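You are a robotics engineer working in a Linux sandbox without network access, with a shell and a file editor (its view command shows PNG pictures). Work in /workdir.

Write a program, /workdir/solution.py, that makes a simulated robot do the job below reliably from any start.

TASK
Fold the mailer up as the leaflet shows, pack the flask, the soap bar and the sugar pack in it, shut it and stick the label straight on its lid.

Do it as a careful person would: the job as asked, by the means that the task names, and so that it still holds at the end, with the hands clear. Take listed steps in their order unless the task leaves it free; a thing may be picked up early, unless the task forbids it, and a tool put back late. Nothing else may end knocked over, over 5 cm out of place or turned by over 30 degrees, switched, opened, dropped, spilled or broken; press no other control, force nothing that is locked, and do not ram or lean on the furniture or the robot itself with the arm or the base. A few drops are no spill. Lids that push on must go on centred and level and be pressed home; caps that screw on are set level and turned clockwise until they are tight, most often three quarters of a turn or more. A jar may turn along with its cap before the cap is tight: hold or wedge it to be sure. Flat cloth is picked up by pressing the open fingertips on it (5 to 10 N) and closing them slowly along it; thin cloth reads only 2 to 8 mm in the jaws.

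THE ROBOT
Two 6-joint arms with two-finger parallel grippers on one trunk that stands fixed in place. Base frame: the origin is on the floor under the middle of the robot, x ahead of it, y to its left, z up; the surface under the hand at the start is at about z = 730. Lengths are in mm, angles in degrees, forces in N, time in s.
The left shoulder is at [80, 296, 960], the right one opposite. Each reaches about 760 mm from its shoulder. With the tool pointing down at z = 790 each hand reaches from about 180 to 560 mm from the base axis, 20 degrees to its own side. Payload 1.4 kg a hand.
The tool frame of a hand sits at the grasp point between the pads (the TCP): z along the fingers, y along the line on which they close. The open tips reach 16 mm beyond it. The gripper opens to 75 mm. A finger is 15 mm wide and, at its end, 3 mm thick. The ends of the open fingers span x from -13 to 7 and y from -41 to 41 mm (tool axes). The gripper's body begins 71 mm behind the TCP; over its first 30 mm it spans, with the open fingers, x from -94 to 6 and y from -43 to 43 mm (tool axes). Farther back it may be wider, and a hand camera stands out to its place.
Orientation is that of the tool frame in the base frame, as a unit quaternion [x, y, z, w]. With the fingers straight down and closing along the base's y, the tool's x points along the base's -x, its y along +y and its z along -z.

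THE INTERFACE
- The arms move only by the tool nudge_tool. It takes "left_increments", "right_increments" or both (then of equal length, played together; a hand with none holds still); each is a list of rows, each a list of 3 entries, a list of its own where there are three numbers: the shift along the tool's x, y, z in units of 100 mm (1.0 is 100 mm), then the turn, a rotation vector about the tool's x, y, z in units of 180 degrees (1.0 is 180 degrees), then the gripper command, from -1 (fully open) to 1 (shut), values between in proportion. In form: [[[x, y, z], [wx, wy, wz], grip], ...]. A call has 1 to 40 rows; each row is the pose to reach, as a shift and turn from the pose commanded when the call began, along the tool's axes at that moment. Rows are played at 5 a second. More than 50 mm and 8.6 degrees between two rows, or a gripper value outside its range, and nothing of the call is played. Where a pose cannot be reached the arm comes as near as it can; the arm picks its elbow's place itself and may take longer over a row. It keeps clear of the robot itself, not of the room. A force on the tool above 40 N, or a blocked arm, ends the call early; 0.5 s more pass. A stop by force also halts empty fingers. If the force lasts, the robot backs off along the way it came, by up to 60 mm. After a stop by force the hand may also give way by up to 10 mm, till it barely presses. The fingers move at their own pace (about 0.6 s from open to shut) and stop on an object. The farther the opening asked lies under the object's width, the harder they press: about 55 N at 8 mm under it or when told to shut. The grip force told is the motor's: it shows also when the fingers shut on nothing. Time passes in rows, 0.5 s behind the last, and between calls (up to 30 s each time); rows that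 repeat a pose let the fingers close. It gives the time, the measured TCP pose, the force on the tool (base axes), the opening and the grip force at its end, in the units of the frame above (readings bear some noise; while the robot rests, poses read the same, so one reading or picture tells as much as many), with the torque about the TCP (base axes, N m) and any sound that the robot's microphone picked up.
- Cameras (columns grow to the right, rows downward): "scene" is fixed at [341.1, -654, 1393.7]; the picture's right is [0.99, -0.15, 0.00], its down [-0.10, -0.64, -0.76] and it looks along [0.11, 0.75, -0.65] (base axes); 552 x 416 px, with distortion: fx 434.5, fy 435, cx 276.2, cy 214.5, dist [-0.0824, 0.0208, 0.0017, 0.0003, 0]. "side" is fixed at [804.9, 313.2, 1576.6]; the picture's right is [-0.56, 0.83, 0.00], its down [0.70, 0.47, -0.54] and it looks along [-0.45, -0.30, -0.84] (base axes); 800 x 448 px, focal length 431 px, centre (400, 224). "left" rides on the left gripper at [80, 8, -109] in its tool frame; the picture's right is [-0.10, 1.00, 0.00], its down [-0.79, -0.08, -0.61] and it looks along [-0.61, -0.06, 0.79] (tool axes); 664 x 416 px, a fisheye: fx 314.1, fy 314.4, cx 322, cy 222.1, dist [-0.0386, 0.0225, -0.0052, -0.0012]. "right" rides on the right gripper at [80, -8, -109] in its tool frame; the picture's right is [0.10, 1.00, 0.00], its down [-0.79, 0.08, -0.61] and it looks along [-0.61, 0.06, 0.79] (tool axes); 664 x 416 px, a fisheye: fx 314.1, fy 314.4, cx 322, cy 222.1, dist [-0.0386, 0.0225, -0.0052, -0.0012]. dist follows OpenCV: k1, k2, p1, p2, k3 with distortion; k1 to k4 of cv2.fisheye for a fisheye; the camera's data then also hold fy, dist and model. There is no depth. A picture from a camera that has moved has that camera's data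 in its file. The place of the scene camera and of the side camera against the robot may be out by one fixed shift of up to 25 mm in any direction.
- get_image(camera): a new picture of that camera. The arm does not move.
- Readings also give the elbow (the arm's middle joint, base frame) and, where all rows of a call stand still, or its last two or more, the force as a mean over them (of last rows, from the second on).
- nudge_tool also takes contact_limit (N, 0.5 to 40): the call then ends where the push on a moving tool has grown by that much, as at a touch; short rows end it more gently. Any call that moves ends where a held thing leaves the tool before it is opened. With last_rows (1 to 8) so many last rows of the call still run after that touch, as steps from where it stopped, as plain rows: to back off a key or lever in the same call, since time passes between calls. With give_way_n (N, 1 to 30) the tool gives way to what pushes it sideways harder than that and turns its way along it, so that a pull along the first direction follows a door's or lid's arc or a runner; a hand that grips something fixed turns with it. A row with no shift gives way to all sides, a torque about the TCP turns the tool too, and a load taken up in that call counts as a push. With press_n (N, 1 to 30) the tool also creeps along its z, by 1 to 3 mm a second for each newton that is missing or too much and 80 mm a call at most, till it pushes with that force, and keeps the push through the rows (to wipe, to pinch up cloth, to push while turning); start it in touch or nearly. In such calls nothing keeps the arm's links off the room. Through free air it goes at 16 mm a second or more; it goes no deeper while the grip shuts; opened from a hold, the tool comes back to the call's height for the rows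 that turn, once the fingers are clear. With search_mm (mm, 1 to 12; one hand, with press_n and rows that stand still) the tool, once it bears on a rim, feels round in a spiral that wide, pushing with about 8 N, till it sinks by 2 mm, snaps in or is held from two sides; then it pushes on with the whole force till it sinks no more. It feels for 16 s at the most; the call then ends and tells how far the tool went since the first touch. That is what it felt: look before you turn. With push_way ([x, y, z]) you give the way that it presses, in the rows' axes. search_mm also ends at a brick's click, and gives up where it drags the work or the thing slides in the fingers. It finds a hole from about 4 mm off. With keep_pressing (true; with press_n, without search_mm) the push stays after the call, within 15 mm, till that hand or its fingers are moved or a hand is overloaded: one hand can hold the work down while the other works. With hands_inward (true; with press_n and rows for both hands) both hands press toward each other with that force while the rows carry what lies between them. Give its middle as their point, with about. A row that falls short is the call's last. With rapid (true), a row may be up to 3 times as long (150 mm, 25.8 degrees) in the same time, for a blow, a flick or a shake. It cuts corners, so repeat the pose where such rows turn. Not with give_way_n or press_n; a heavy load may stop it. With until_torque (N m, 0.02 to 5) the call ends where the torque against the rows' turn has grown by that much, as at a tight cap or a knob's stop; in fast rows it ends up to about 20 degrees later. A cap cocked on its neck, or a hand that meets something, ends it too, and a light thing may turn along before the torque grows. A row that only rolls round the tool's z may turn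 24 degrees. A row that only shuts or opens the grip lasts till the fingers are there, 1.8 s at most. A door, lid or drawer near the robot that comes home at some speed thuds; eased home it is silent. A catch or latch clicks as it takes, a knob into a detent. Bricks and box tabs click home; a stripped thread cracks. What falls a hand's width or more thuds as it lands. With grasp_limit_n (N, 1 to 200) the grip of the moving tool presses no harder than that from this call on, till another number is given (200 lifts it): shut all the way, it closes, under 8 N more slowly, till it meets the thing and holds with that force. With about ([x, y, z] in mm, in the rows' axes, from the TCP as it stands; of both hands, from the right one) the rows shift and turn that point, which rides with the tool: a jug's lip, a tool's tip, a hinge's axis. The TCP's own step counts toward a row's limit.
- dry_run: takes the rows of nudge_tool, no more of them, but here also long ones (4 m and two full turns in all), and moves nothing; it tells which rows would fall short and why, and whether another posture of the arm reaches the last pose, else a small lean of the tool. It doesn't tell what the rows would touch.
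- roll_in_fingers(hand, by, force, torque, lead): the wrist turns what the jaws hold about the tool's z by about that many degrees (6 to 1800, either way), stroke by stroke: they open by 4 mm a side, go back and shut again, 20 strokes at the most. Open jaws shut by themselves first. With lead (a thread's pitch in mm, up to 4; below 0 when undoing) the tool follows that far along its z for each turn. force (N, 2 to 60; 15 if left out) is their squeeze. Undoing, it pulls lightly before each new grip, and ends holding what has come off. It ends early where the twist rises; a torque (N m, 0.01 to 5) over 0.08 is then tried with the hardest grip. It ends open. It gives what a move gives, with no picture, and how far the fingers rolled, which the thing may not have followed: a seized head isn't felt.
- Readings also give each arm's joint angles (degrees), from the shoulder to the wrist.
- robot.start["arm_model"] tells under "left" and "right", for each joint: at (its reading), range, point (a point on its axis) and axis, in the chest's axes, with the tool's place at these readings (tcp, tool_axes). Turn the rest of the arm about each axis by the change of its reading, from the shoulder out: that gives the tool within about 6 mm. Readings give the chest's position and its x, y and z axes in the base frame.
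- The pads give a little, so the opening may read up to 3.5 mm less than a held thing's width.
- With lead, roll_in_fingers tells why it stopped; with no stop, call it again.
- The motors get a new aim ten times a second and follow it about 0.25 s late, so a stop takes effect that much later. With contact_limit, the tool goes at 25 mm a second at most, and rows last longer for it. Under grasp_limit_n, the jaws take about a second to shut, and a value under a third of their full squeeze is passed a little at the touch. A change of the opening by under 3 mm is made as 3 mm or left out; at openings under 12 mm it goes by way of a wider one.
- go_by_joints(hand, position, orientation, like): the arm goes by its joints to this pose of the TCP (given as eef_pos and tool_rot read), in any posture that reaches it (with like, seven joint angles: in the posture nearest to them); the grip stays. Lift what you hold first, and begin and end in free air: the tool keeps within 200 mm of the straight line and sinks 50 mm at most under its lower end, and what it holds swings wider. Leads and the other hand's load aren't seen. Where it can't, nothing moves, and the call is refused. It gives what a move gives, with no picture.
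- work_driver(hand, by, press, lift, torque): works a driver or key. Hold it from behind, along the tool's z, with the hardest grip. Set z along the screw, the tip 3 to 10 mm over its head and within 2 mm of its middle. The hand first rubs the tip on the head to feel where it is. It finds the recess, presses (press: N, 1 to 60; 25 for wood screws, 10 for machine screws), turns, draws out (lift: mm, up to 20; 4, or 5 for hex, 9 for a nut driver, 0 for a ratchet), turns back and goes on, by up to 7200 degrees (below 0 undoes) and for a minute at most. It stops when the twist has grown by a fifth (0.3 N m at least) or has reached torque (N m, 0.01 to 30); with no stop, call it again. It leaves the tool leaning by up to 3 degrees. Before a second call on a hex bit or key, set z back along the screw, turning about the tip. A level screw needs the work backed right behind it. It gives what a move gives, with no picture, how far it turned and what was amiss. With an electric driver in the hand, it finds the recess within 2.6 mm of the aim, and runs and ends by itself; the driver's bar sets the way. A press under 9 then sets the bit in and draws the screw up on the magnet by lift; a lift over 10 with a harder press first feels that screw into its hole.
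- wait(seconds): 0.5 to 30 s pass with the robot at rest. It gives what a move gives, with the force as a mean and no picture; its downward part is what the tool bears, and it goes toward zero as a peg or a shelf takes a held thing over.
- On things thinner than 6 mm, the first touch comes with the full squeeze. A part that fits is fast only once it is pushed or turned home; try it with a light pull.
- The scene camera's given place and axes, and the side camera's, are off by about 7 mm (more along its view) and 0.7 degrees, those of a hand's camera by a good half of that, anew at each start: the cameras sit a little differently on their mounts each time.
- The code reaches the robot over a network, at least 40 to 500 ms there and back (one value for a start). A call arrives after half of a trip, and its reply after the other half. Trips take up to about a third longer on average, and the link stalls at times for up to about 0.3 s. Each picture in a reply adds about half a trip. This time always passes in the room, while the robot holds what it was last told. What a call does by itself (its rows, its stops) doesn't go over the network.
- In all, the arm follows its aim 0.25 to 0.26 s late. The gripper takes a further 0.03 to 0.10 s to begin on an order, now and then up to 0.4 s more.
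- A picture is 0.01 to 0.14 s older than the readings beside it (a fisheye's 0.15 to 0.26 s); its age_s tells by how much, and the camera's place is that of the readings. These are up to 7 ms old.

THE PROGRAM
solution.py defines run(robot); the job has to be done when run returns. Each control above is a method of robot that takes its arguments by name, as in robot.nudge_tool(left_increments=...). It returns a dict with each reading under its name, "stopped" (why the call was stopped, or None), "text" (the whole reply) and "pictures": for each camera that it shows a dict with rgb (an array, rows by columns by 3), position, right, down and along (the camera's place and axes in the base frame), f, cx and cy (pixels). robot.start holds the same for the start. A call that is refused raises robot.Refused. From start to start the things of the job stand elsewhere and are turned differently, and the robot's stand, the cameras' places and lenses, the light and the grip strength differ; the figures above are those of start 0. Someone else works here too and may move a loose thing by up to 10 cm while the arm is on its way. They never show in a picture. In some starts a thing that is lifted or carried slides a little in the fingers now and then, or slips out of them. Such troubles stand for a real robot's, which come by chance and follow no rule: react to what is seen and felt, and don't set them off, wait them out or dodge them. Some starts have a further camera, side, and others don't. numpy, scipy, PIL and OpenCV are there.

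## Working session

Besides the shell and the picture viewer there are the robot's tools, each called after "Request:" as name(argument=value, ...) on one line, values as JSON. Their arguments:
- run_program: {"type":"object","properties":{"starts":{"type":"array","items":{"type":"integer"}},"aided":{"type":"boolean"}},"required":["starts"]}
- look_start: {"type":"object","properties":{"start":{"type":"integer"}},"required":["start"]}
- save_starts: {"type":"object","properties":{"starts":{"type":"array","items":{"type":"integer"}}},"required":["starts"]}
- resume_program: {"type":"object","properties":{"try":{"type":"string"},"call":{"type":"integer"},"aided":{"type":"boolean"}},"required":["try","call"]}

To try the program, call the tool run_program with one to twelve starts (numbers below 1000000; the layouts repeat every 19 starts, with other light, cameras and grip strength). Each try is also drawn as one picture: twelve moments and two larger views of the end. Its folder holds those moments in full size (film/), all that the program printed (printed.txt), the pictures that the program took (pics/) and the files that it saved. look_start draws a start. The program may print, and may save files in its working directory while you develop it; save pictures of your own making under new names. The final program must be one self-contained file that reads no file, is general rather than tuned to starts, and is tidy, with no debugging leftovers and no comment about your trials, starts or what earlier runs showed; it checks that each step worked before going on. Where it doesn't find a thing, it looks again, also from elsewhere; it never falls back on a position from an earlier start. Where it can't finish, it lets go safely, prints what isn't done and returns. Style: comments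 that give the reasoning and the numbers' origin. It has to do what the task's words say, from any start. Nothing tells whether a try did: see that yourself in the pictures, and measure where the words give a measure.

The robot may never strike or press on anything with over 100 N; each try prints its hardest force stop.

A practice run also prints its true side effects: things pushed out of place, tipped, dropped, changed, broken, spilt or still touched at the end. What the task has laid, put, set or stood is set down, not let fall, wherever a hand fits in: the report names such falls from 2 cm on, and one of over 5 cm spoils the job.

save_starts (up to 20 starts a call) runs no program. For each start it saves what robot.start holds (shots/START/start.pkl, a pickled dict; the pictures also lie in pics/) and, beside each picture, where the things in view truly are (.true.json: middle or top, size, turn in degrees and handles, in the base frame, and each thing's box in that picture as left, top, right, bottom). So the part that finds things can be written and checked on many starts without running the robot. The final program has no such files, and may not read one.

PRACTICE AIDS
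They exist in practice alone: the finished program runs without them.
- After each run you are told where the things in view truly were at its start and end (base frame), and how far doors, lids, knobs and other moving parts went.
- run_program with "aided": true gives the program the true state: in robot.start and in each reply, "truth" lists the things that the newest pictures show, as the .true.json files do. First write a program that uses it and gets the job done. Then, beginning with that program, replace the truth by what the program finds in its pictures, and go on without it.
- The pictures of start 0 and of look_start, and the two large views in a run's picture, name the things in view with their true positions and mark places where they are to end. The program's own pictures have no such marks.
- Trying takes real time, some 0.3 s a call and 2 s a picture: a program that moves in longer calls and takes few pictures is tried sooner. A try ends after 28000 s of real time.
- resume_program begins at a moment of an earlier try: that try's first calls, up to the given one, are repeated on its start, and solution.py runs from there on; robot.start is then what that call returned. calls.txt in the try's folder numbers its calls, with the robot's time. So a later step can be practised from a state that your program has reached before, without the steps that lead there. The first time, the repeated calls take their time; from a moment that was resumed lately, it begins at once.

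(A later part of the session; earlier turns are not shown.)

```bash
cd /workdir; export OMP_NUM_THREADS=1; cat > /tmp/r4.py <<'E'
import sys,re; sys.path.insert(0,'/workdir/tools')
from fast import *
def f(run):
    R=Run(run); out=[]
    for e in sorted(R.S):
        if R.S[e][4].get('grasp_limit_n')!=13: continue
        h=R.hand(e); s=f'{run:6s}{h[0]}{e:5d}'; f0=R.S[e][2][h+'_force'][2]
        for i in (e,e+1,e+2,e+3,e+4):
            if R.hand(i)!=h: break
            a=R.S[i][0]; r=R.S[i][2]
            s+=f" |g{r[h+'_grip_force']:.0f} F{r[h+'_force'][2]:.0f}{'!' if 'out of reach' in r['text'] else ''} {a[h+' top']:.1f}"
        out.append(s+f" {R.ang(e,'front','back')}")
    return '\n'.join(out[:4]+out[-2:] if len(out)>6 else out)
each(f,sys.argv[1] if len(sys.argv)==2 else sys.argv[1:])
E
python3 /tmp/r4.py 86
```

```text
86:2  l  485 |g14 F-7 73.8 |g13 F2 73.8 |g14 F6 73.8 |g14 F8! 73.8 |g14 F8! 73.8 [83, 88]
86:2  l  516 |g36 F-3 74.5 |g36 F1 74.5 |g36 F8 74.6 |g36 F11! 74.6 |g36 F12! 74.6 [91, 91]
86:2  r  586 |g34 F-4 68.7 |g34 F1 68.9 |g34 F7 69.0 |g34 F12 69.0 |g34 F15! 69.1 [89, 90]
86:2  r  654 |g13 F-0 77.5 |g13 F4 78.0 |g13 F10 78.0 |g13 F14 80.3 |g13 F4 80.3 [89, 89]
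86:3  l  504 |g28 F-6 69.2 |g28 F1 69.2 |g28 F6 69.3 |g28 F11 69.3 |g28 F10! 69.3 [84, 87]
86:3  l  527 |g35 F-3 70.6 |g35 F2 70.6 |g35 F6 70.9 |g35 F11 70.9 |g35 F11! 70.9 [91, 91]
86:3  l  596 |g16 F-6 70.4 |g16 F1 70.4 |g15 F8 70.5 |g16 F5! 70.5 |g15 F5! 70.5 [85, 91]
86:3  l  686 |g36 F1 69.2 |g35 F3 69.4 |g35 F9 69.7 |g35 F13! 69.8 |g36 F12! 69.8 [91, 85]
86:3  r 1368 |g16 F-8 69.6 |g16 F0 69.7 |g16 F3 69.9 |g16 F9! 70.0 |g16 F9 70.0 [90, 87]
86:3  r 1439 |g17 F-5 73.5 |g16 F2 73.8 |g16 F7 74.0 |g16 F10! 74.1 |g16 F10! 74.1 [88, 87]
86:5  l  517 |g14 F-6 73.5 |g14 F3 73.7 |g14 F9 73.9 |g15 F14 75.6 |g14 F14! 77.9 [84, 88]
86:5  r  575 |g15 F-6 70.9 |g14 F2 71.1 |g15 F7 71.3 |g14 F12 72.1 |g16 F15! 79.4 [87, 87]
86:8  l  597 |g17 F-5 76.0 |g17 F3 76.2 |g15 F9 76.3 |g16 F13 76.8 |g16 F18 80.3 [84, 89]
86:8  r  642 |g16 F-5 76.4 |g16 F4 76.8 |g16 F9 76.9 |g16 F14 77.2 |g16 F18 80.3 [88, 89]
86:9  l  656 |g17 F-5 70.5 |g16 F1 70.6 |g15 F9 70.7 |g16 F13 75.6 |g16 F16 80.6 [84, 86]
86:9  r  704 |g17 F-3 73.5 |g17 F5 73.7 |g16 F11 75.4 |g15 F16 80.4 |g15 F3 80.4 [88, 87]
86:15 l  539 |g15 F-8 73.6 |g16 F0 73.6 |g14 F4 73.6 |g14 F9 75.6 |g15 F10! 75.7 [84, 88]
86:15 l  561 |g37 F0 81.3 |g38 F1 81.3 |g0 F-1 81.3 |g0 F-2 81.3 [91, 91]
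86:15 r  605 |g12 F-2 75.2 |g11 F1 74.8 |g10 F3 74.2 |g10 F13 74.0 |g9 F12! 73.9 [90, 89]
86:15 r  663 |g15 F-5 69.8 |g14 F2 70.9 |g14 F7 71.6 |g15 F12 79.7 |g16 F9! 79.7 [90, 89]
86:20 l  517 |g14 F-1 73.9 |g13 F1 74.0 |g14 F9 74.4 |g14 F14 80.3 |g14 F6 80.3 [84, 88]
86:20 r  561 |g36 F-8 76.1 |g35 F-1 76.2 |g35 F6 76.4 |g35 F8! 76.4 |g34 F8! 76.4 [89, 88]
86:23 l  444 |g16 F-6 69.4 |g16 F2 69.7 |g16 F9 69.9 |g16 F13 70.3 |g16 F18 77.7 [83, 88]
86:23 l  465 |g34 F-4 80.7 |g34 F-1 80.7 |g0 F-0 80.7 |g0 F-5 80.7 |g0 F-4 80.7 [91, 91]
86:23 r  501 |g17 F-9 70.2 |g17 F-1 70.2 |g16 F1! 70.3 |g17 F2! 70.3 |g17 F1! 70.3 [90, 90]
86:23 r  721 |g16 F0 70.6 |g16 F2 70.7 |g16 F2! 70.8 |g16 F4! 70.8 |g15 F3! 70.8 [90, 90]
86:23 r 1674 |g15 F-3 69.7 |g15 F-2 69.8 |g15 F7! 70.0 |g16 F6! 70.0 |g15 F6! 70.0 [90, 89]
86:23 r 1881 |g17 F-8 73.7 |g17 F1 73.8 |g17 F2! 73.9 |g16 F2! 73.9 |g17 F2! 73.9 [90, 88]
86:26 l  446 |g22 F-7 69.4 |g21 F1 69.6 |g21 F6 69.7 |g21 F13 69.8 |g21 F16 70.0 [84, 84]
86:26 l  467 |g38 F-3 69.9 |g38 F5 69.9 |g38 F9 69.9 |g39 F16 69.9 |g38 F22 69.9 [89, 86]
86:26 l  492 |g14 F-8 72.0 |g15 F1 72.0 |g14 F8 72.1 |g14 F14 73.6 |g14 F13! 73.9 [84, 88]
86:26 l  520 |g32 F-4 77.5 |g32 F2 77.5 |g32 F8 77.7 |g31 F14 77.7 |g32 F16! 77.7 [91, 88]
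86:26 r  589 |g14 F-7 69.9 |g14 F1 70.2 |g14 F4 71.4 |g14 F9 71.5 |g14 F14 73.7 [91, 87]
86:31 l  447 |g14 F-6 70.8 |g14 F2 70.8 |g14 F8 71.0 |g14 F12 73.4 |g15 F13! 73.8 [83, 87]
86:31 l  469 |g27 F-5 77.5 |g28 F3 78.0 |g27 F9 78.1 |g28 F15 78.1 |g28 F17! 78.1 [91, 91]
86:31 r  521 |g29 F-7 72.0 |g29 F2 72.1 |g29 F9 72.2 |g29 F9! 72.2 |g29 F9! 72.2 [87, 87]
86:35 l  457 |g14 F-1 69.3 |g14 F0 69.3 |g14 F10 69.6 |g15 F13 75.4 |g15 F10! 75.8 [84, 86]
86:35 l  485 |g38 F-4 79.2 |g39 F3 79.3 |g38 F7 79.3 |g38 F13 79.3 |g38 F10! 79.3 [91, 91]
86:35 r  549 |g14 F-1 69.9 |g14 F4 70.4 |g14 F9 70.4 |g14 F13! 70.8 |g14 F13! 71.3 [88, 90]
86:37 l  600 |g25 F-9 70.0 |g25 F-1 70.0 |g24 F2 69.9 |g24 F1! 69.9 |g25 F1! 69.8 [84, 86]
86:37 l  677 |g33 F3 69.0 |g32 F2 69.1 |g32 F7 69.1 |g32 F9! 69.1 |g33 F10! 69.1 [91, 91]
86:37 l  753 |g17 F-8 70.8 |g16 F1 70.8 |g16 F7! 70.9 |g16 F6! 70.9 |g15 F6! 70.9 [85, 91]
86:37 l  861 |g34 F1 68.9 |g34 F3 69.0 |g35 F8 69.1 |g34 F12! 69.1 |g34 F11! 69.1 [91, 85]
86:37 l 1140 |g17 F-7 69.9 |g17 F-0 69.6 |g16 F-3! 69.5 |g16 F-2! 69.4 |g16 F-2! 69.3 [85, 91]
86:37 l 1269 |g34 F0 67.3 |g34 F0 67.5 |g33 F2 67.1 |g33 F6! 67.1 |g33 F6! 67.1 [86, 83]
```

```bash
cd /workdir; export OMP_NUM_THREADS=1; python3 tools/lg.py 86:37 540 600 | cut -c1-170 | grep -v "out of reach"; python3 tools/lg.py 86:37 1290 1520 | cut -c1-190 | grep -v "out of reach"; grep -c . runs/086_start37/log.txt; grep DONE runs/086_start37/log.txt | cut -c1-40 | tr '\n' ' '
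```

```text
[541] look r 244  ro~25 rt~64 ri~19 WRONG rt64/59 li15/23 lt64/58 M317,139,732 -89 riw=21 row=22 rwt=59
[543] DONE 10 crease_end 10s
[543] site 373 90 -89 c0.5
[543] front wall left 65 34 0.9
[556] right back ear -10 90 0.2
[558] look r 206  WRONG rt64/59 ri16/21 li15/23 lt64/58 M377,90,731 -89
[564] look s 185  ba~51 rbe~90  M367,86,731 -87 bw=51 rbe=91
[564] left back ear 41 90 0.2
[566] look l 168  WRONG rt64/59 ri16/21 li14/23 lt64/58 M368,86,731 -87
[575] look s 257  ba~88 lbe~90 WRONG rt64/59 ri16/21 li15/23 lt64/58 M375,87,732 -87 bw=86 lbe=88 low=20 row=20
[575] right back ear 30 0.3
[577] look r 152  WRONG rt64/59 ri15/21 li15/23 lt64/58 M376,87,732 -87
[586] left side 30 -5 1
[588] look l 109  WRONG rfe99/89 ro19/11 rt64/58 ri15/22 li15/23 lt64/58 M376,87,731 -87 rbe=90 rfe=89 row=11
    def experiment(d): whole(d)
  File "solution.py", line 2524, in call
    if r.get('time', 0) > globals().get('CAP', 1e9): raise RuntimeError('time cap')
RuntimeError: time cap
[1293] look l 62  lo~90 lt~80 li~99 lfe~90 WRONG fr82/90 rfe99/92 ro16/11 rt64/58 ri14/22 lfe99/90 lo49/86 li70/63 lt48/54 lw0/6 M366,85,732 -84 bw=88 liw=63 llw=6 lwt=54 rbe=92
[1294] look l 67  lo~90 lt~80 li~99 lfe~90 WRONG fr81/90 rfe99/92 ro16/11 rt64/58 ri14/22 lfe99/90 lo50/86 li69/63 lt48/54 lw0/6 
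[1295] look l 69  lo~90 lt~80 li~99 lfe~90 WRONG fr81/90 rfe99/92 rt64/58 ri14/22 lfe99/90 lo51/86 li68/63 lt48/54 lw0/6 
[1295] Trouble with raising the back wall and rolling the left side: the tabs of the left side do not click home
[1308] look ls 466  fr~81 ba~87 lfe~99 lbe~92 WRONG fr72/85 rfe98/92 rt64/58 ba38/45 ri12/22 lfe99/89 lw0/6 li-0/-9 M365,84,732 -85 bw=45 fw=85 lbe=92 liw=58 low=49 lwt=50
[1313] look rs 356  fr~72 ba~38 lfe~99 lbe~92 WRONG fr70/85 rt64/58 ri12/22 lfe100/89 lw0/6 li-0/-9 
[1313] RESCUE fr
[1313] site 361 82 -84 c0.7
[1313] right back ear -5 90 0.3
[1315] look r 133  WRONG rfe97/92 rt64/58 ri13/22 lfe100/89 lw0/6 li-0/-9 l=-9
[1321] look s 101 off[-4 -13 0] ba~51 rbe~90 WRONG rfe97/92 rt64/58 ri13/22 lfe100/89 lw0/6 li-0/-10 M367,86,731 -85 bw=54 rbe=89
[1321] left back ear 41 90 -0.0
[1323] look l 73 off[-4 -5 0] WRONG rfe97/92 rt64/58 ba47/54 ri13/22 lfe100/89 lw0/6 li-0/-10 
[1332] look s 155  ba~88 lbe~90 WRONG rfe97/92 rt64/58 ba60/67 ri13/22 lo49/10 li59/91 lt48/67 lw0/6 li-0/-10 M351,79,732 -83 bw=67 lbe=90 lfe=99 liw=91 low=10 lwt=67
[1332] RESCUE lt
[1332] RESCUE li
[1332] RESCUE lo
[1332] right back ear 25 0.6
[1334] look r 157 off[-6 -0 0] WRONG rfe97/92 rt64/58 ba61/67 ri14/22 lw0/6 li-0/-10 M352,79,732 -83
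[1343] left side 30 -5 -0.2
[1467] look l 134  WRONG rfe97/90 rt64/58 ba61/68 ri14/22 lo9/15 li91/65 lt67/57 lw0/6 li-0/-10 M351,78,731 -83 liw=65 low=15 lwt=57
[1467] RESCUE li
[1474] ODD ['stopped in row 3 (left hand): the force on the tool passed its limit a']
[1474] Trouble with rolling the left side: the left hand was stopped in row 3 (left hand): the force on the tool passed its limit at 81 N (the readings are from after the stop)
[1480] look l 97 off[-5 -6 0] lo~90 lt~80 li~99 lfe~90 WRONG rfe97/90 rt64/58 ba60/68 ri15/22 lo52/26 lt48/57 lbe92/100 lw0/6 li-0/-10 fw=83 low=26
[1480] RESCUE lo
[1481] look l 116  lo~90 lt~80 li~99 lfe~90 WRONG rfe97/90 rt64/58 ba60/68 ri16/22 lo52/26 lt48/57 lbe92/100 lw0/6 li-0/-10 
[1481] RESCUE lo
[1482] look l 102  lo~90 lt~80 li~99 lfe~90 WRONG rfe97/90 rt64/58 ba60/68 ri17/22 lo51/26 lt48/57 lbe92/100 lw0/6 li-0/-10 
[1482] RESCUE lo
[1488] Trouble with rolling the left side: the left hand would meet the robot itself
[1493] look l 117 off[-7 -2 -0] lo~90 lt~80 li~99 lfe~90 WRONG rfe97/90 rt64/58 ba59/68 ri17/22 lo51/26 lt48/57 lbe92/100 lw0/6 li-0/-10 
[1494] look l 120  lo~90 lt~80 li~99 lfe~90  
[1495] look l 120  lo~90 lt~80 li~99 lfe~90 WRONG rfe97/90 rt64/58 ba59/68 lo53/26 lt48/57 lbe92/100 lw0/6 li-0/-10 
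[1505] Trouble with rolling the left side: the left hand would meet the robot itself
[1510] look l 115  lo~90 lt~80 li~99 lfe~90 WRONG rfe97/90 rt64/58 ba59/68 lfe89/99 lo90/26 li99/66 lt80/57 lbe89/100 lw0/6 li-0/-10 
[1510] left ridge 8 -30 1
[1512] look l 0   lbe=100
[1512] RESCUE lt
[1512] RESCUE li
[1515] look slr 220 off[-10 25 0] WRONG rfe97/90 rt64/58 ba61/68 ri16/22 lfe89/99 lo90/26 lbe89/100 lw0/6 li-0/-10 
[1517] look l 0   
[1517] RESCUE lo
[1520] look slr 287 off[-6 -2 1] WRONG fr76/83 rfe97/90 rt64/58 ba61/68 ri17/22 lfe89/99 lbe92/100 lw0/6 li-0/-10 
    def experiment(d): whole(d)
  File "solution.py", line 2524, in call
    if r.get('time', 0) > globals().get('CAP', 1e9): raise RuntimeError('time cap')
RuntimeError: time cap
1023
[40] DONE 0 find_mailer 9s [56] DONE 1 find_things 17s flas[-2.  3. [95] DONE 2 raise_first_ear 2s [95] DONE 3 raise_panel 0s [168] DONE 4 raise_panel 6s [237] DONE 5 raise_panel 5s [356] DONE 6 raise_panel 11s [416] DONE 7 raise_panel 6s [428] DONE 8 straighten_front 1s [479] DONE 9 crease_end 5s [543] DONE 10 crease_end 10s 
```

```bash
cd /workdir; export OMP_NUM_THREADS=1; python3 /tmp/oor.py 86:37 598 604 1;  python3 /tmp/oor.py 86:37 1343 1462 20; python3 /tmp/oor.py 86:37 1462 1476 1
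```

```text
598 l 9 [-95.   1.  38.] w 15.6 plat q 41 goal 36 told 43  [89, 81, 88] [ 2.  3. -6.]
599 l 19 [-99.  -2.  34.] w 9.1 plat q 38 goal 36 told 41  [90, 70, 110] [  3.  -2. -10.]
600 l 6 [-99.  -4.  34.] w 9.1 plat q 37 goal 36 told 37  [90, 70, 110] [ 4. -2. -9.]
601 l 9 [-99.  -7.  32.] w 9.1 plat q 35 goal 36 told 17  [90, 70, 110] [-0. -0. -1.]
602 l 9 [-102.  -13.   27.] w 8.8 plat q 31 goal 36 told -1  [90, 70, 110] [ 1. -0.  2.]
603 l 9 [-101.  -13.   28.] w 8.8 plat q 31 goal 36 told -4 ("t the robot's body", '16.0', '3.0') [90, 70, 110] [ 4. -2.  1.]
1362 l 7 [-193.  -11.   40.] w 74.9 plat q -1 goal -31 told -6 ("t the robot's body", '7.0', '5.0') [15, 57, 66] [ 1. -1.  4.]
1382 l 6 [-193.  -11.   40.] w 74.9 plat q -1 goal -31 told -9 ("t the robot's body", '8.0', '6.0') [15, 57, 66] [ 1. -1.  4.]
1402 l 5 [-193.  -11.   40.] w 74.9 plat q -1 goal -31 told -15 ("t the robot's body", '8.0', '6.0') [15, 57, 66] [ 1. -2.  3.]
1422 l 5 [-193.  -11.   40.] w 74.9 plat q -1 goal -31 told -20 ("t the robot's body", '5.0', '4.0') [15, 57, 66] [ 1. -2.  4.]
1442 l 4 [-194.  -11.   40.] w 74.9 plat q -1 goal -31 told -25 ("t the robot's body", '5.0', '5.0') [15, 57, 66] [ 1. -1.  3.]
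1462 l 4 [-194.  -11.   40.] w 74.9 plat q -1 goal -31 told -26 ("t the robot's body", '5.0', '4.0') [15, 57, 66] [ 0. -1.  4.]
1463 l 4 [-194.  -11.   40.] w 74.9 plat q -1 goal -31 told -27 ("t the robot's body", '4.0', '4.0') [15, 57, 66] [ 1. -2.  4.]
1464 l 3 [-194.  -11.   40.] w 74.9 plat q -1 goal -31 told -27 ("t the robot's body", '9.0', '7.0') [15, 57, 66] [ 1. -1.  4.]
1465 l 2 [-194.  -11.   40.] w 74.9 plat q -1 goal -31 told -27 ("t the robot's body", '9.0', '7.0') [15, 57, 65] [ 1. -1.  3.]
1466 l 1 [-194.  -11.   40.] w 74.9 plat q -1 goal -31 told -27 ("t the robot's body", '10.0', '7.0') [15, 57, 65] [ 0. -1.  5.]
1468 l 7 [-196.  -10.   40.] w 71.0 plat q -0 goal -17 told -27 ("t the robot's body", '4.0', '7.0') [15, 57, 65] [-1. -1.  3.]
1469 l 6 [-195.  -10.   40.] w 67.1 plat q -1 goal -17 told -28 ("t the robot's body", '3.0', '6.0') [15, 57, 65] [0. 0. 3.]
1470 l 5 [-196.  -10.   40.] w 64.0 plat q -1 goal -17 told -28 ("t the robot's body", '8.0', '6.0') [15, 57, 65] [ 1. -1.  1.]
1471 l 4 [-196.  -10.   40.] w 60.1 plat q -1 goal -17 told -28 ("t the robot's body", '13.0', '6.0') [15, 57, 65] [ 0. -0.  2.]
1472 l 3 [-185.   -6.   25.] w 55.9 plat q -1 goal -17 told -23  [15, 57, 65] [0. 0. 3.]
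1473 l 12 [-147.   -5.   19.] w 55.6 plat q 1 goal -11 told -17  [21, 71, 83] [-9. 20. 27.]
1474 l 5 [-145.   -3.   19.] w 52.5 plat q 3 goal -9 told 3  [20, 72, 85] [1. 1. 2.]
```

```bash
cd /workdir; cat src/pack.py
```

```text
# ---------------------------------------------------------------- goods and label

def nearer(T):
    """The hand on the side of this pose."""
    return HANDS[int(T[1, 3] < 0)]


def near(A, B, length, angle):
    return bool(np.all(np.less(gap(A, B), (length, angle))))


class Packer(Folder):
    """The steps that find and move things."""
    margin = 22         # mm between the card and the items on the table
    aside = 430         # mm to either side within which the table is sure to bear an item
    held = None         # the thing that is being carried, the hand and its grip
    lifted = None       # the item that was picked up last

    # Poses of the left hand (the right one's mirror them) from which it looks over the table: x, y, height, pitch.
    # The second set is for what the first has not shown.
    OVERVIEWS = (((290, 330, 215, -12), (430, 300, 220, 5)), ((330, 180, 240, 0), (340, 450, 230, -5), (480, 400, 200, 15)))

    def survey(self, names):
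        """Find these things, wherever they are on the table."""
        x, y = self.tracker.M[:2, 3]
        pictures = [self.picture('scene')]
        for views in self.OVERVIEWS:
            for hand, s in zip(HANDS, (1, -1)):
                for ahead, aside, height, pitch in views:
                    T = pose([ahead, s * aside + y / 2, TABLE + height], upright(180, pitch))
                    if self.rate(hand, [(T, 75)], cards=[self.card()]) > 0:
                        self.travel(hand, T, 75)
                        pictures.append(self.picture(hand))
                self.park(hand)
            found = {name: find_anywhere(pictures, name, [(x + 130, y + 330), (x + 130, y - 330)]) for name in names}
            self.things.update({name: Block(T, BOUNDS[name]) for name, (score, T) in found.items() if score > 0.6})
            names = [name for name, (score, _) in found.items() if score <= 0.6]
            if not names:
                return
        raise Failure(f'the {names[0]} is not to be seen')

    def find_leaflet(self):
        """The leaflet stands close behind the blank and leans back by 35 degrees. If neither hand sees it there, it is not in the way."""
        guess = pose(self.tracker.M[:3, 3] + [370, 0, 0], rot('z', -90))
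        for hand in (nearer(guess), other(nearer(guess))):
            picture = self.peer(hand, guess[:3, 3], slants=(50, 58))
            score, T = match(picture, LEAFLET_FOOT, guess, 160, 3, np.arange(-30, 30.1, 2))
            self.park(hand)
            if score > 0.3:
                self.things['leaflet'] = Block(T @ pose(R=rot('x', 55)), ((-250, 0, -150), (250, 325, 0)))
                return

    def peer(self, hand, point, height=210, slants=(10, 30, 45)):
        """A picture of this point from so far above."""
        def place(slant, bearing):
            eye = point + height * (UP + np.tan(np.radians(slant)) * rot('z', bearing)[:, 0])
            # Pitched so, the camera sees the point between the fingertips and the picture's edge.
            return pose(eye, upright(bearing, slant - 20)) @ pose([-80, 0, 109])

        def rating(*option):
            T = place(*option)
            return min(self.rate(hand, [(T, 75)]), self.spare(self.posture(hand, T, 75), card=card) / 15)

        card = self.card()
        option = self.choose([(slant, bearing) for slant in slants for bearing in (180, 140, 220, 100, 260)], rating, 'a view')
        self.park(other(hand))
        self.travel(hand, place(*option), None if self.held and self.held[1] == hand else 75)
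        return self.picture(hand)

    def locate(self, name):
        """Have a close look at a thing, which may have been moved by 100 mm. Glare can hide it from one view,
        so each look is from elsewhere; after two in vain the whole table is searched."""
        for k, slants in enumerate(((10, 30, 45), (35, 45), (20, 30, 45), (45, 35), (0, 20, 40))):
            thing = self.things[name]
            picture = self.peer(nearer(thing.T), thing.T[:3, 3], slants=slants)
            score, T = find(picture, LOOKS[name], thing.T, 130)
            if score > (0.35 if near(T, thing.T, 12, 8) else 0.55):
                moved, thing.T = gap(thing.T, T)[0], square_up(picture, T) if name == 'label' else T
                if moved < 30:
                    return
            elif k % 2:
                self.survey([name])
        raise Failure(f'the {name} cannot be made out')

    def verify(self, hand, name):
        """Make sure that a thing is still there, now that the hand has come to it."""
        thing = self.things[name]
        score, T = match(self.picture(hand), LOOKS[name], thing.T, 30, 2, np.arange(-16, 16.1, 4))
        self.check(score > 0.25 and near(T, thing.T, 14, 10), f'the {name} is no longer where it was')

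    # ------------------------------------------------------------ sliding

    def slide(self, name, goal):
        """Press two fingertips on an item and draw it to the goal. They hold twice as well as the table (friction 0.7 against 0.35)."""
        def place(bearing, pitch, t):
            return between(T, goal, t) @ pose([-3, 0, 0], upright(bearing, pitch)) @ pose([-5 * np.sign(pitch), 0, -16])

        def rating(hand, *touch):
            keys = [(place(*touch, t), opening, TIP) for t in (0, 1)] + [(pose(50 * UP) @ place(*touch, t), opening) for t in (0, 1)]
            return self.rate(hand, keys, cards=[card] * 4, but=[name])

        T, card, opening, force = self.things[name].T, self.card(), 24, 6
        hand, *touch = self.choose([(hand, bearing, pitch) for pitch in (0, 25, 45, -20) for hand in (nearer(T), other(nearer(T)))
                                    for bearing in range(-90, 270, 45)], rating, f'the {name}')
        self.park(other(hand))
        self.travel(hand, pose(50 * UP) @ place(*touch, 0), opening)
        self.verify(hand, name)
        self.creep(hand, place(*touch, 0), 36 * UP)
        self.go(hand, place(*touch, 0), push=-force * UP)
        way = unit(place(*touch, 1)[:3, 3] - place(*touch, 0)[:3, 3])
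        self.go(hand, *[place(*touch, t) for t in (0.25, 0.5, 0.75, 1)], speed=8, push=force * (0.3 * way - UP))
        self.go(hand, place(*touch, 1))
        self.go(hand, pose(50 * UP) @ place(*touch, 1))

    def sweep(self, site):
        """The mailer's poses on its way to the site: straight, or round a corner if the feeder is in the way."""
        M = self.tracker.M
        shift = site[:3, 3] - M[:3, 3]
        ways = [[between(A, B, t) for A, B in ((M, corner), (corner, site)) for t in (0.5, 1)]
                for corner in (between(M, site, 0.5), pose(shift * [0, 1, 0]) @ M, pose(shift) @ M, pose(-shift) @ site)]
        return self.best(ways, lambda *way: min(map(self.clearance, way[:-1])) / 4)[0]

    def shift(self, site):
        """Draw the mailer to the site by a panel that stands."""
        self.clear_way(self.sweep(site))
        if not near(self.tracker.M, site, 7, 2.5):
            move = site @ inv(self.tracker.M)
            hand = self.hold_front(HANDS, (30, 65), move) if self.tracker.angles['front'] > 66 else self.hold_ear(move)
            self.go(hand, *[M @ inv(self.tracker.M) @ self.here(hand) for M in self.sweep(site)], speed=8)
            self.tracker.put(site)
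            self.let_go(hand)
            self.look(hand, 'scene', moved=8)

    def work_area(self, sites):
        """The card's points as the mailer passes these poses. While its sides are open, the hands need the whole flat blank's room."""
        angles = self.tracker.angles if self.tracker.angles['left outer'] > 80 else {}
        return np.vstack([card_points(M, angles) for M in sites])

    def clear_way(self, sites):
        """Slide aside the items that lie where the mailer is to go."""
        self.clear(self.work_area(sites), ITEMS)

    def clear(self, area, names):
        for name in 3 * names:
            if name in self.things and self.things[name].distance(area).min() < self.margin:
                self.locate(name)
                if self.things[name].distance(area).min() < self.margin:
                    self.set_aside(name, area, names)

    def set_aside(self, name, area, movable, suits=lambda goal: 1):
        """Slide an item, by the shortest free way, to a place that lies off this area and suits.
        Where there is none, the other movable items make room first."""
        thing, card, tree = self.things[name], self.card(), cKDTree(area)
        movable = tuple(one for one in movable if one != name)

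        def room(T, but):
            points = apply(T, thing.skin())
            return min(card.query(points, distance_upper_bound=60)[0].min(),
                       *[one.distance(points).min() for key, one in self.things.items() if key not in (name, *but)])

        def rating(goal, but=()):
            score = (tree.query(apply(goal, thing.skin()), distance_upper_bound=90)[0].min() - self.margin - 6) / 15
            if score > 0:
                score = min(score, (room(goal, but) - 12) / 8)
            if score < 0 or min(room(T, but) for T in way(goal)) < min(room(thing.T, but) - 2, 8):
                return -1
            return min(score, suits(goal))

        def way(goal):
            return [between(thing.T, goal, t) for t in np.linspace(0.1, 1, 10)]

        x, y = thing.T[:2, 3]
        goals = [pose(thing.T[:3, 3] + length * rot('z', heading)[:, 0], rot('z', turn) @ thing.T[:3, :3])
                 for length in range(30, 260, 25) for turn in (0, 35, -35, 70, -70) for heading in range(0, 360, 20)]
        goals = [(T,) for T in goals if min(x - 5, 290) < T[0, 3] < 570 and 130 < T[1, 3] * np.sign(y) < self.aside]      # within reach
        (goal,), score = self.best(goals, rating)
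        if score < 0:
            goal, = self.choose(goals, lambda T: rating(T, movable), f'a free place for the {name}')
            self.clear(np.vstack([area] + [apply(T, thing.skin()) for T in way(goal)[2:]]), movable)
        self.slide(name, goal)
        thing.T = goal
        self.locate(name)

    # ------------------------------------------------------------ packing

    # Where each item goes in the box (X, Y), and how far it leans as it is set down: the fingers
    # thicken by 20 degrees towards the hand and would else meet the side walls.
    BERTHS = {'soap bar': (57, 10, -15), 'sugar pack': (-57, 10, 15), 'flask': (0, 5, 0)}
    # From which end the hand comes, and how far it is pitched to keep its body off the standing lid.
    GRIPS = ((1, 33), (-1, 33), (1, 40), (-1, 40))

    @staticmethod
    def grip(way, pitch):
        """The hand's pose in an item's frame, with the jaws across its width."""
        return pose([0, 0, -9], upright(90 + 90 * way, pitch)) @ pose([0, 0, -11])

    def berth(self, name, way, pitch):
        (X, Y, lean), (_, half, height) = self.BERTHS[name], np.abs(BOUNDS[name][0])
        item = pose([X, Y, CARD + abs(sin(lean)) * half], rot('y', lean) @ rot('z', 90 * way)) @ pose(height * UP)
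        return self.tracker.M @ item @ self.grip(way, pitch)

    def rate_grip(self, name, T, card, *grip):
        T = T @ self.grip(*grip)
        return min(self.rate(nearer(T), [(T, 70), (pose(60 * UP) @ T, 70)], cards=[card] * 2, but=[name]),
                   card.query(apply(T, both(ROUGH_FINGER, 70)), distance_upper_bound=30)[0].min() / 10 - 1)

    def rate_berth(self, hand, name, *grip):
        return self.rate(hand, [(self.berth(name, *grip), 50)], but=ITEMS)

    def take(self, name):
        """Pick an item up, after sliding it to a better place if need be."""
        def ease(T):
            return max(self.rate_grip(name, T, card, *grip) for grip in self.GRIPS) - 0.15

        card = self.card()
        self.locate(name)
        for _ in range(3):
            if ease(self.things[name].T) < 0:
                self.set_aside(name, self.work_area([self.tracker.M]), ITEMS, ease)
        thing = self.things[name]
        hand = nearer(thing.T)
        grip = self.choose(self.GRIPS, lambda *grip: min(self.rate_grip(name, thing.T, card, *grip), self.rate_berth(hand, name, *grip)),
                           f'the {name}')
        arm, T = self.arms[hand], thing.T @ self.grip(*grip)
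        self.travel(hand, pose(60 * UP) @ T, 70)
        self.verify(hand, name)
        self.creep(hand, T, 40 * UP)
        self.go(hand, T, opening=0, grasp_limit_n=10, hold=8)       # gentle enough for a light carton
        self.check(abs(arm.width - 2 * thing.high[1]) < 5, f'the {name} is not properly in the jaws')
        arm.load, self.held, self.lifted = apply(inv(self.grip(*grip)), thing.skin()), (name, hand, grip), name
        self.go(hand, pose(50 * UP) @ T, speed=10)

    def unload(self):
        self.held = None
        for arm in self.arms.values():
            arm.load = np.zeros((0, 3))

    def put_back(self):
        """Set the item that is being carried down where it was taken, unless it has slipped out."""
        name, hand, grip = self.held
        if self.arms[hand].width > 35 and self.arms[hand].squeeze > 3:
            T = self.things[name].T @ self.grip(*grip)
            self.travel(hand, pose(50 * UP) @ T)
            self.go(hand, T, speed=8)
            self.unload()
            self.let_go(hand, 70)
        self.unload()

    def lies_in_box(self, hand, name):
        middle = self.tracker.M @ pose([0, 0, CARD - BOUNDS[name][0][2]])
        for slants in ((15, 25, 35), (30, 40)):
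            score, T = find(self.peer(hand, middle[:3, 3], 240, slants), LOOKS[name], middle, 90, CARD_COLOUR)
            if score > 0.4 and np.all(np.abs(apply(inv(middle), T[:3, 3])[:2]) < (82, 42)):
                return True
        return False

    def pack(self, name):
        """Put an item into the box. One that has slipped out of the jaws may have landed there."""
        hand = nearer(self.things[name].T)
        if self.lifted != name or not self.lies_in_box(hand, name):
            self.take(name)
            self.set_in(*self.held)
            self.check(self.lies_in_box(hand, name), f'the {name} does not lie in the box')
        del self.things[name]

    def set_in(self, name, hand, grip):
        arm, X = self.arms[hand], self.BERTHS[name][0]

        def above(Y, share=1.0):
            return share * self.tracker.M[:3, :3] @ [-X / 3, Y, 85]

        self.approach(hand, lambda: pose(above(-5)) @ self.berth(name, *grip))
        T = self.berth(name, *grip)
        self.creep(hand, T, above(-5, 0.6))
        self.check(arm.width > 35, f'the {name} has slipped out of the jaws')
        self.unload()
        self.go(hand, T, push=-2 * UP)
        T = pose(6 * self.tracker.M[:3, 1]) @ T
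        self.go(hand, T, speed=3)
        self.go(hand, T, opening=arm.width + 7, hold=4)
        self.go(hand, pose(above(-25)) @ T, speed=12)
        self.look(hand, moved=4)

    # ------------------------------------------------------------ the label

    LABEL_SPOT = np.array([12, 1, 64.0])        # the leaflet has it a little right of the lid's middle
    # The camera's side, and the hand's lean to the front and pitch. The more it leans, the less the label is bent.
    LABEL_GRIPS = [(bearing, lean, pitch) for lean, pitch in ((50, 0), (42, 0), (50, -20), (35, 0), (42, -20), (50, -40), (35, -20),
                                                              (42, -40), (36, -42), (30, -44)) for bearing in (0, 180)]

    @staticmethod
    def label_grip(bearing, lean, pitch):
        """The hand's pose in the label's frame, with the tips on the strip that stands out from the feeder."""
        return pose([0, -12, 0], rot('x', lean) @ upright(bearing, pitch)) @ pose(-TIP)

    def laying_pose(self, grip, Y, Z, opening=0, lean=45):
        """The lower fingertip this far from where it holds the laid label."""
        bearing, most, pitch = grip
        return self.at(self.LABEL_SPOT + [0, Y - 12, Z], rot('x', min(lean, most)) @ upright(bearing, pitch),
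                       [0, cos(bearing) * opening / 2, 16])

    def pinning_pose(self, grip, opening):
        """The hand leaning back a little, so that the upper fingertip stands on the laid label."""
        return self.laying_pose(grip, 22 - opening * cos(8), opening * sin(8) + 5 * abs(sin(grip[2])), opening, -8)

    def choose_label_grip(self):
        L, card = self.things['label'].T, self.card()

        def rating(*grip):
            T = L @ self.label_grip(*grip)
            keys = [(T, 20), (pose(-18 * L[:3, 1]) @ T, 20), (self.laying_pose(grip, 7, 70), 0), (self.laying_pose(grip, 0, 3, 22), 22),
                    (self.pinning_pose(grip, 22), 22), (self.pinning_pose(grip, 56), 56)]
            return self.rate(nearer(L), keys, cards=[card] * 6, but=['label'])

        return self.choose(self.LABEL_GRIPS, rating, 'the label')

    def take_label(self):
        """Pinch the label's free edge and peel it off the feeder."""
        self.locate('label')
        L, grip = self.things['label'].T, self.choose_label_grip()
        hand, T, back = nearer(L), L @ self.label_grip(*grip), -18 * L[:3, 1]
        self.travel(hand, pose(back + 40 * UP) @ T, 20)
        self.verify(hand, 'label')
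        self.creep(hand, pose(back) @ T, 30 * UP)
        self.go(hand, T, speed=5)
        self.go(hand, T, opening=[0], speed=5, grasp_limit_n=200, hold=4)
        self.go(hand, pose(back + 35 * UP) @ T, speed=4)
        self.held = 'label', hand, grip
        self.go(hand, pose(95 * UP) @ T)

    def lay_label(self, hand, grip):
        """Let the far edge touch first and lower the label on to the lid. It sticks to the lower finger,
        so the upper one pins it down while the jaws open."""
        self.approach(hand, lambda: self.laying_pose(grip, 7, 70))
        self.creep(hand, self.laying_pose(grip, 7, 22), 30 * UP)
        self.go(hand, self.laying_pose(grip, 2, 12), self.laying_pose(grip, 0, 3), speed=4)
        self.unload()
        self.go(hand, self.laying_pose(grip, 0, 3, 22), opening=[22], speed=4, hold=4)
        self.go(hand, self.laying_pose(grip, 0, 4, 22, 20), self.pinning_pose(grip, 22), speed=6)
        for opening in (22, 56):
            self.go(hand, self.pinning_pose(grip, opening), opening=[opening], push=-7 * UP, speed=4, hold=4)
        self.go(hand, self.here(hand))
        self.go(hand, self.laying_pose(grip, -34, 30, 56, 15), speed=8)

    def find_label(self, hand):
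        """The label's pose on the lid."""
        for slants in ((10, 30, 45), (35, 45)):
            picture = self.peer(hand, apply(self.tracker.M, self.LABEL_SPOT), 190, slants)
            self.look(hand)
            score, T = find(picture, LOOKS['label'][1:], self.tracker.M @ pose(self.LABEL_SPOT), 60, CARD_COLOUR)
            if score > 0.5:
                return square_up(picture, T)
        raise Failure('the label is not to be seen on the lid')

    def press_label(self, L):
        """Press the label down all over, a fingertip's width at a time. Rubbing would drag the box along."""
        spots = [(X * way, Y) for Y, way in ((0, 1), (-16, -1), (16, 1)) for X in (0, 17, 34, -17, -34)]

        def place(bearing, pitch, spot):
            return L @ pose([*spot, 0], upright(bearing, pitch)) @ pose([-5 * np.sign(pitch), 0, -16])

        def rating(hand, *touch):
            corners = [place(*touch, (X, Y)) for X in (-34, 34) for Y in (-16, 16)]
            return self.rate(hand, [(T, 0, TIP) for T in corners] + [(pose(30 * UP) @ T, 0) for T in corners])

        hand, *touch = self.choose([(hand, bearing, pitch) for pitch in (0, 20, 40) for hand in (nearer(L), other(nearer(L)))
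                                    for bearing in (-90, 0, 180, 90)], rating, 'the laid label')
        self.park(other(hand))
        self.travel(hand, pose(30 * UP) @ place(*touch, spots[0]), 0)
        for spot in spots:
            T = place(*touch, spot)
            self.go(hand, pose(15 * UP) @ T, T, speed=8)
            self.go(hand, T, push=-7 * UP)
            self.go(hand, T, pose(15 * UP) @ T, speed=5)
```

```bash
cd /workdir; python3 tools/lg.py 86:20 645 700 | cut -c1-190; python3 tools/lg.py 86:8 860 940 | cut -c1-190; python3 tools/lg.py 86:15 835 1040 | cut -c1-190
```

```text
[645] find suga 0.64 [6 1 1]
[645] DONE 14 load 3s
[645] site 363 -21 -90 c0.0
[647] find flas 0.82 [-4 1 0]
[647] flask 1 33 1
[655] ODD ['stopped in row 9 (left hand): the held thing left the tool; the comman']
[655] Trouble with packing the flask: the left hand was stopped in row 9 (left hand): the held thing left the tool
[664] look ls 263  li~-1  
[669] look rs 272  li~-0  
[669] site 362 -20 -91 c0.0
[672] find flas 0.19 [8 -240 -6]
[674] find flas 0.26 [12 -275 167]
[676] find flas 0.85 [-3 1 0]
[677] ODD ['left hand out of reach, approached as far as the arm can: row 12 (row ']
[681] find flas 0.81 [-1 1 -0]
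[681] flask 1 33 1
[681] Trouble with packing the flask: it found no way there; nothing moved
[681] Trouble with packing the flask: it found no way there; nothing moved
[681] Trouble with packing the flask: it found no way there; nothing moved
[681] GIVEN UP 15
[681] MARK end
[863] look ls 308 off[-1 -3 0] li~91 tu~88 WRONG li86/77 tu88/100 M349,67,731 -77 bw=91 l=77 tf=100
[863] label 0 42 0 0.8
[863] DONE 18 close 3s
[866] find labe 0.81 [2 2 1]
[866] label 0 42 0 0.8
[877] look r 165  WRONG li86/77 tu89/100 
[890] look r 111  WRONG li86/92 M350,67,731 -77 l=92 tf=88
[890] find labe 0.42 [-79 290 -131]
[893] look r 143   
[893] find labe 0.04 [-7 375 136]
[893] Trouble with laying the label on the lid: the label is not to be seen on the lid
[898] look ls 410  li~87 tu~89 lw~98 rw~95 WRONG li78/92 
[903] look rs 183  li~78 tu~91 lw~98 rw~95 WRONG li80/92 
[905] find labe 0.72 [10 -14 3]
[905] label 0 42 0 0.7
[907] Trouble with laying the label on the lid: the label is no longer where it was
[912] look ls 420  li~80 tu~91 lw~98 rw~95 WRONG li81/92 
[917] look rs 188  li~81 tu~89 lw~98 rw~95 WRONG li80/92 
[919] find labe 0.68 [-9 -5 5]
[919] label 0 42 0 0.7
[921] Trouble with laying the label on the lid: the label is no longer where it was
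[926] look ls 415  li~80 tu~89 lw~98 rw~95 WRONG li81/92 
[931] look rs 195  li~81 tu~88 lw~98 rw~95 WRONG li80/92 
[933] find labe 0.70 [-16 2 3]
[933] label 0 42 0 0.7
[935] Trouble with laying the label on the lid: the label is no longer where it was
[935] GIVEN UP 19
[935] MARK end
[840] look l 127 off[5 -3 -0] lw~97 li~0 WRONG lw11/97 M330,50,731 -90 llw=97
[840] RESCUE lw
[843] DONE 17 fold_left_wing 3s
[843] site 335 17 -78 c0.2
[843] front wall right 30 34 0.8
[846] look r 98 off[5 -6 -0]  
[856] lid 20 1
[881] look ls 225  li~91 tu~88 WRONG tu88/99 M323,24,731 -78 l=78 tf=99
[881] Trouble with shutting the lid: the lid panel stands at 82 degrees, not 85 or more
[886] look ls 325  li~82 tu~88 lw~97 rw~97  
[891] look rs 391  li~81 tu~88 lw~98 rw~97 WRONG tu85/99 
[891] RESCUE tu
[891] site 328 19 -79 c0.3
[892] lid 20 1
[894] look l 94 off[6 -3 -1]  l=80
[917] look ls 255  li~91 tu~88  M322,23,731 -78 l=91 tf=88
[917] label 180 30 -44 0.0
[917] DONE 18 close 11s
[920] find labe 0.75 [-2 1 -4]
[920] label 180 30 -44 0.0
[944] find labe 0.39 [4 290 167]
[947] find labe 0.02 [71 372 83]
[947] Trouble with laying the label on the lid: the label is not to be seen on the lid
[952] look ls 341  li~88 tu~88 lw~98 rw~97 WRONG li83/91 M324,29,731 -77
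[957] look rs 469  li~83 tu~88 lw~99 rw~97 WRONG li81/91 
[959] find labe 0.77 [0 -0 -15]
[959] label 180 36 -42 -0.1
[960] ODD ['right hand out of reach, approached as far as the arm can: row 14 (row']
[973] look r 103  WRONG li82/91 
[986] look r 112  WRONG li81/91 M333,34,731 -77 rfe=90
[986] find labe 0.96 [1 -2 -1]
[986] DONE 19 put_label_on 6s
[990] find labe 0.88 [1 -2 0]
[990] laid label left -90 0 1
[1039] look l 136  WRONG li82/91 
[1039] find labe 0.88 [1 -0 0]
[1039] DONE 20 stick_label 2s
[1040] MARK end
```

```bash
cd /workdir; export OMP_NUM_THREADS=1; cat > /tmp/sh.py <<'E'
import sys,re; sys.path.insert(0,'/workdir/tools')
from fast import *
def f(run):
    R=Run(run); out=[]
    for n,l in lines(run,r'look ls .*li~91 tu~88'):
        R.ref(n-26); s=f'{run:6s}{n:5d}'
        for i in range(n-int(os.environ.get('K',9)),n-1):
            if R.S[i][3]=='get_image': continue
            w=R.width(i,'left'); a,b=sorted([R.tip(i,'left',[0,sg*w/2,16]) for sg in (1,-1)],key=lambda p:p[1])
            s+=f" |{a[1]:.0f},{a[2]:.0f};{b[1]:.0f},{b[2]:.0f} "+'/'.join(map(str,R.ang(i,'lid','tuck')))
        out.append(s+f" w{R.ang(n-30,'left wing','right wing','tuck')}")
    return '\n'.join(out)
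each(f,sys.argv[1] if len(sys.argv)==2 else sys.argv[1:])
E
python3 /tmp/sh.py 86
```

```text
86:2    838 |-54,71;-20,92 70/108 |-69,67;-17,97 65/104 |-69,103;-10,94 67/104 |-77,73;-18,64 91/88 |-77,74;-18,64 91/88 |-77,74;-18,64 91/88 |-76,75;-17,65 91/88 |-78,173;-19,163 91/88 w[96, 97, 56]
86:5    779 |-58,72;-24,93 70/108 |-73,68;-21,98 66/104 |-71,102;-11,94 67/104 |-80,75;-21,65 91/88 |-81,75;-21,65 91/88 |-81,75;-21,65 91/88 |-79,76;-20,67 91/88 |-80,172;-21,162 91/88 w[99, 98, 57]
86:8    863 |-48,76;-14,99 64/114 |-66,66;-14,97 65/104 |-67,104;-8,95 67/104 |-73,90;-14,81 77/100 |-73,90;-13,81 77/100 |-73,90;-14,81 77/100 |-73,90;-13,81 78/99 |-77,170;-17,160 77/100 w[99, 97, 59]
86:9    939 |-52,72;-18,92 70/110 |-67,66;-15,96 67/104 |-67,101;-8,92 69/103 |-74,74;-15,65 91/88 |-74,74;-15,65 91/88 |-74,74;-15,65 91/88 |-73,75;-13,66 91/88 |-78,166;-18,156 91/88 w[98, 98, 66]
86:15   881 |-54,73;-20,95 68/110 |-69,66;-17,97 65/104 |-76,101;-16,91 70/103 |-80,91;-21,81 77/100 |-79,91;-20,81 77/100 |-79,90;-20,81 78/99 |-80,91;-21,81 78/99 |-80,169;-20,159 78/99 w[97, 98, 60]
86:15   917 |-48,64;-14,85 92/88 |-76,56;-23,84 91/88 |-80,94;-21,82 91/88 |-84,75;-25,63 91/88 |-84,75;-25,63 91/88 |-84,75;-25,63 91/88 |-84,76;-25,64 91/88 |-77,170;-18,160 91/88 w[97, 98, 99]
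86:26   777 |-53,74;-21,95 70/108 |-71,69;-19,99 66/104 |-69,102;-10,93 69/103 |-78,74;-19,66 91/88 |-78,74;-18,65 91/88 |-78,74;-18,65 91/88 |-77,75;-18,67 91/88 |-79,174;-20,165 91/88 w[98, 96, 60]
86:31   725 |-53,77;-19,98 66/110 |-67,70;-15,101 63/104 |-63,104;-4,97 63/104 |-73,76;-13,68 89/90 |-74,74;-15,65 91/88 |-74,74;-15,65 91/88 |-73,75;-14,67 91/88 |-76,173;-17,164 91/88 w[95, 98, 63]
86:35   756 |-52,70;-19,91 72/106 |-72,62;-20,92 71/103 |-75,95;-16,86 75/101 |-79,73;-20,64 91/88 |-78,73;-19,64 91/88 |-78,73;-19,64 91/88 |-78,74;-19,65 91/88 |-80,168;-21,159 91/88 w[98, 97, 60]
```

```bash
cd /workdir; export OMP_NUM_THREADS=1; sed -n 22,56p src/model.py; cat > /tmp/sh2.py <<'E'
import sys,re; sys.path.insert(0,'/workdir/tools')
from fast import *
def f(run):
    R=Run(run); out=[]
    for n,l in lines(run,r'look ls .*li~91 tu~88')[:1]:
        s=f'{run:6s}{n:5d}'
        k=lines(run,'DONE 15')[0][0]
        for kk in (k,n-27):
            TT=R.TT[kk-R.n0]; M=tpose(TT['mailer'])
            for it in ITEMS: s+=f" {it[:4]}{apply(inv(M),TT[it]['centre']).round()}{wrap(TT[it]['yaw']-TT['mailer']['yaw']):.0f} t{TT[it].get('tilt')}"
            s+='\n     '
        a=R.S[n][0]
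        if a['lid']<85:
          for p in ('tuck','left wing','right wing'):
            P=card_points(np.eye(4),a,[p]); s+=f' {p} {P[P[:,2].argmin()].round()} {a[p]:.0f}'
        out.append(s)
    return '\n'.join(out)
each(f,sys.argv[1] if len(sys.argv)==2 else sys.argv[1:])
E
python3 /tmp/sh2.py 86
```

```text
def make_panels():
    def across(half):
        return half + [(-x, y) for x, y in half[::-1]]

    def along(half):
        return half + [(x, -y) for x, y in half[::-1]]

    panels = {
        'floor': Panel(None, 0, (0, 1), across([(103.3, -59), (103.3, 59)])),
        'front': Panel('floor', 59, (0, -1), across([(100.7, -59), (100.7, -122), (11, -122), (7.7, -114.3), (1, -111.1)])),
        'back': Panel('floor', 59, (0, 1), across([(100.7, 59), (100.7, 122)])),
        'lid': Panel('back', 122, (0, 1), across([(93.2, 122), (93.2, 237.3)])),
        'tuck': Panel('lid', 237.3, (0, 1), across([(88.3, 237.3), (88.3, 274.8), (85.6, 284.7), (78.4, 292), (68.4, 294.6)])),
    }
    ear = [(100.7, 62.3), (151.3, 62.3), (155.3, 66.2), (155.3, 104.2), (130.4, 118), (100.7, 119.8)]
    wing = [(93.2, 125), (99.2, 125.5), (111.1, 130.4), (129, 147.3), (146.6, 173.1), (146.6, 211.5), (93.2, 230.6)]
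    for side, s in (('left', -1), ('right', 1)):
        for name, parent, at, outline in (
                ('front ear', 'front', 99.9, [(x, -y) for x, y in ear]),
                ('back ear', 'back', 99.9, ear),
                ('wing', 'lid', 92.1, wing),
                ('outer', 'floor', 103.3, along([(103.3, 60.5), (166.3, 60.5)])),
                ('top', side + ' outer', 166.3, along([(166.3, 56.5), (173.1, 56.4)])),
                ('inner', side + ' top', 173.1, along([(173.1, 56.4), (235, 53.4)]))):
            panels[side + ' ' + name] = Panel(parent, at, (s, 0), [(s * x, y) for x, y in outline])
    return panels


PANELS = make_panels()
CREASES = list(PANELS)[1:]
SLOTS = [[(sx * x, sy * y) for x, y in ((95, 18.6), (95, 43.4), (99.5, 43.4), (99.5, 18.6))]
         for sx in (-1, 1) for sy in (-1, 1)]


86:2    838 soap[56. 15. 13.]-89 t0 suga[-56.  13.  13.]-91 t0 flas[ 1. 10. 13.]-91 t0
      soap[57. 16. 13.]-89 t0 suga[-56.  14.  13.]-91 t0 flas[ 3. 10. 13.]-91 t0
     
86:5    779 soap[57. 13. 13.]90 t0 suga[-57.  14.  13.]-91 t0 flas[ 1. 11. 13.]90 t0
      soap[56. 12. 13.]90 t0 suga[-57.  13.  13.]-91 t0 flas[ 0. 10. 13.]89 t0
     
86:8    863 soap[55. 10. 13.]-90 t0 suga[-59.  13.  13.]-93 t0 flas[-2.  6. 13.]-90 t0
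      soap[55. 10. 13.]-89 t0 suga[-60.  13.  13.]-92 t0 flas[-2.  5. 13.]-90 t0
      tuck [ 66. -57.  31.] 100 left wing [-84.  -5.  23.] 99 right wing [85. -5. 22.] 97
86:9    939 soap[57. 12. 13.]89 t0 suga[-56.  16.  13.]90 t0 flas[ 1.  7. 13.]89 t0
      soap[58. 10. 13.]90 t0 suga[-57.  14.  13.]91 t0 flas[ 2.  4. 13.]90 t0
     
86:15   881 soap[58. 12. 13.]90 t0 suga[-54.  15.  13.]-91 t0 flas[ 2.  9. 13.]89 t0
      soap[61. 12. 13.]90 t0 suga[-52.  14.  13.]-91 t0 flas[ 5.  9. 13.]89 t0
      tuck [ 66. -57.  29.] 99 left wing [-85.  -5.  22.] 97 right wing [84. -5. 22.] 98
86:26   777 soap[57. 13. 13.]-89 t0 suga[-56.  15.  13.]87 t0 flas[ 2.  6. 13.]-90 t0
      soap[57. 13. 13.]-89 t0 suga[-54.  15.  13.]88 t0 flas[ 3.  6. 13.]-90 t0
     
86:31   725 soap[56. 14. 13.]-90 t0 suga[-54.  10.  13.]89 t0 flas[ 2. 11. 13.]90 t0
      soap[54. 14. 13.]-90 t0 suga[-56.   9.  13.]89 t0 flas[ 0. 10. 13.]90 t0
     
86:35   756 soap[55. 12. 13.]90 t0 suga[-57.  13.  13.]90 t0 flas[ 1.  8. 13.]-90 t0
      soap[54. 11. 13.]90 t0 suga[-58.  12.  13.]90 t0 flas[ 1.  7. 13.]-90 t0
     
```

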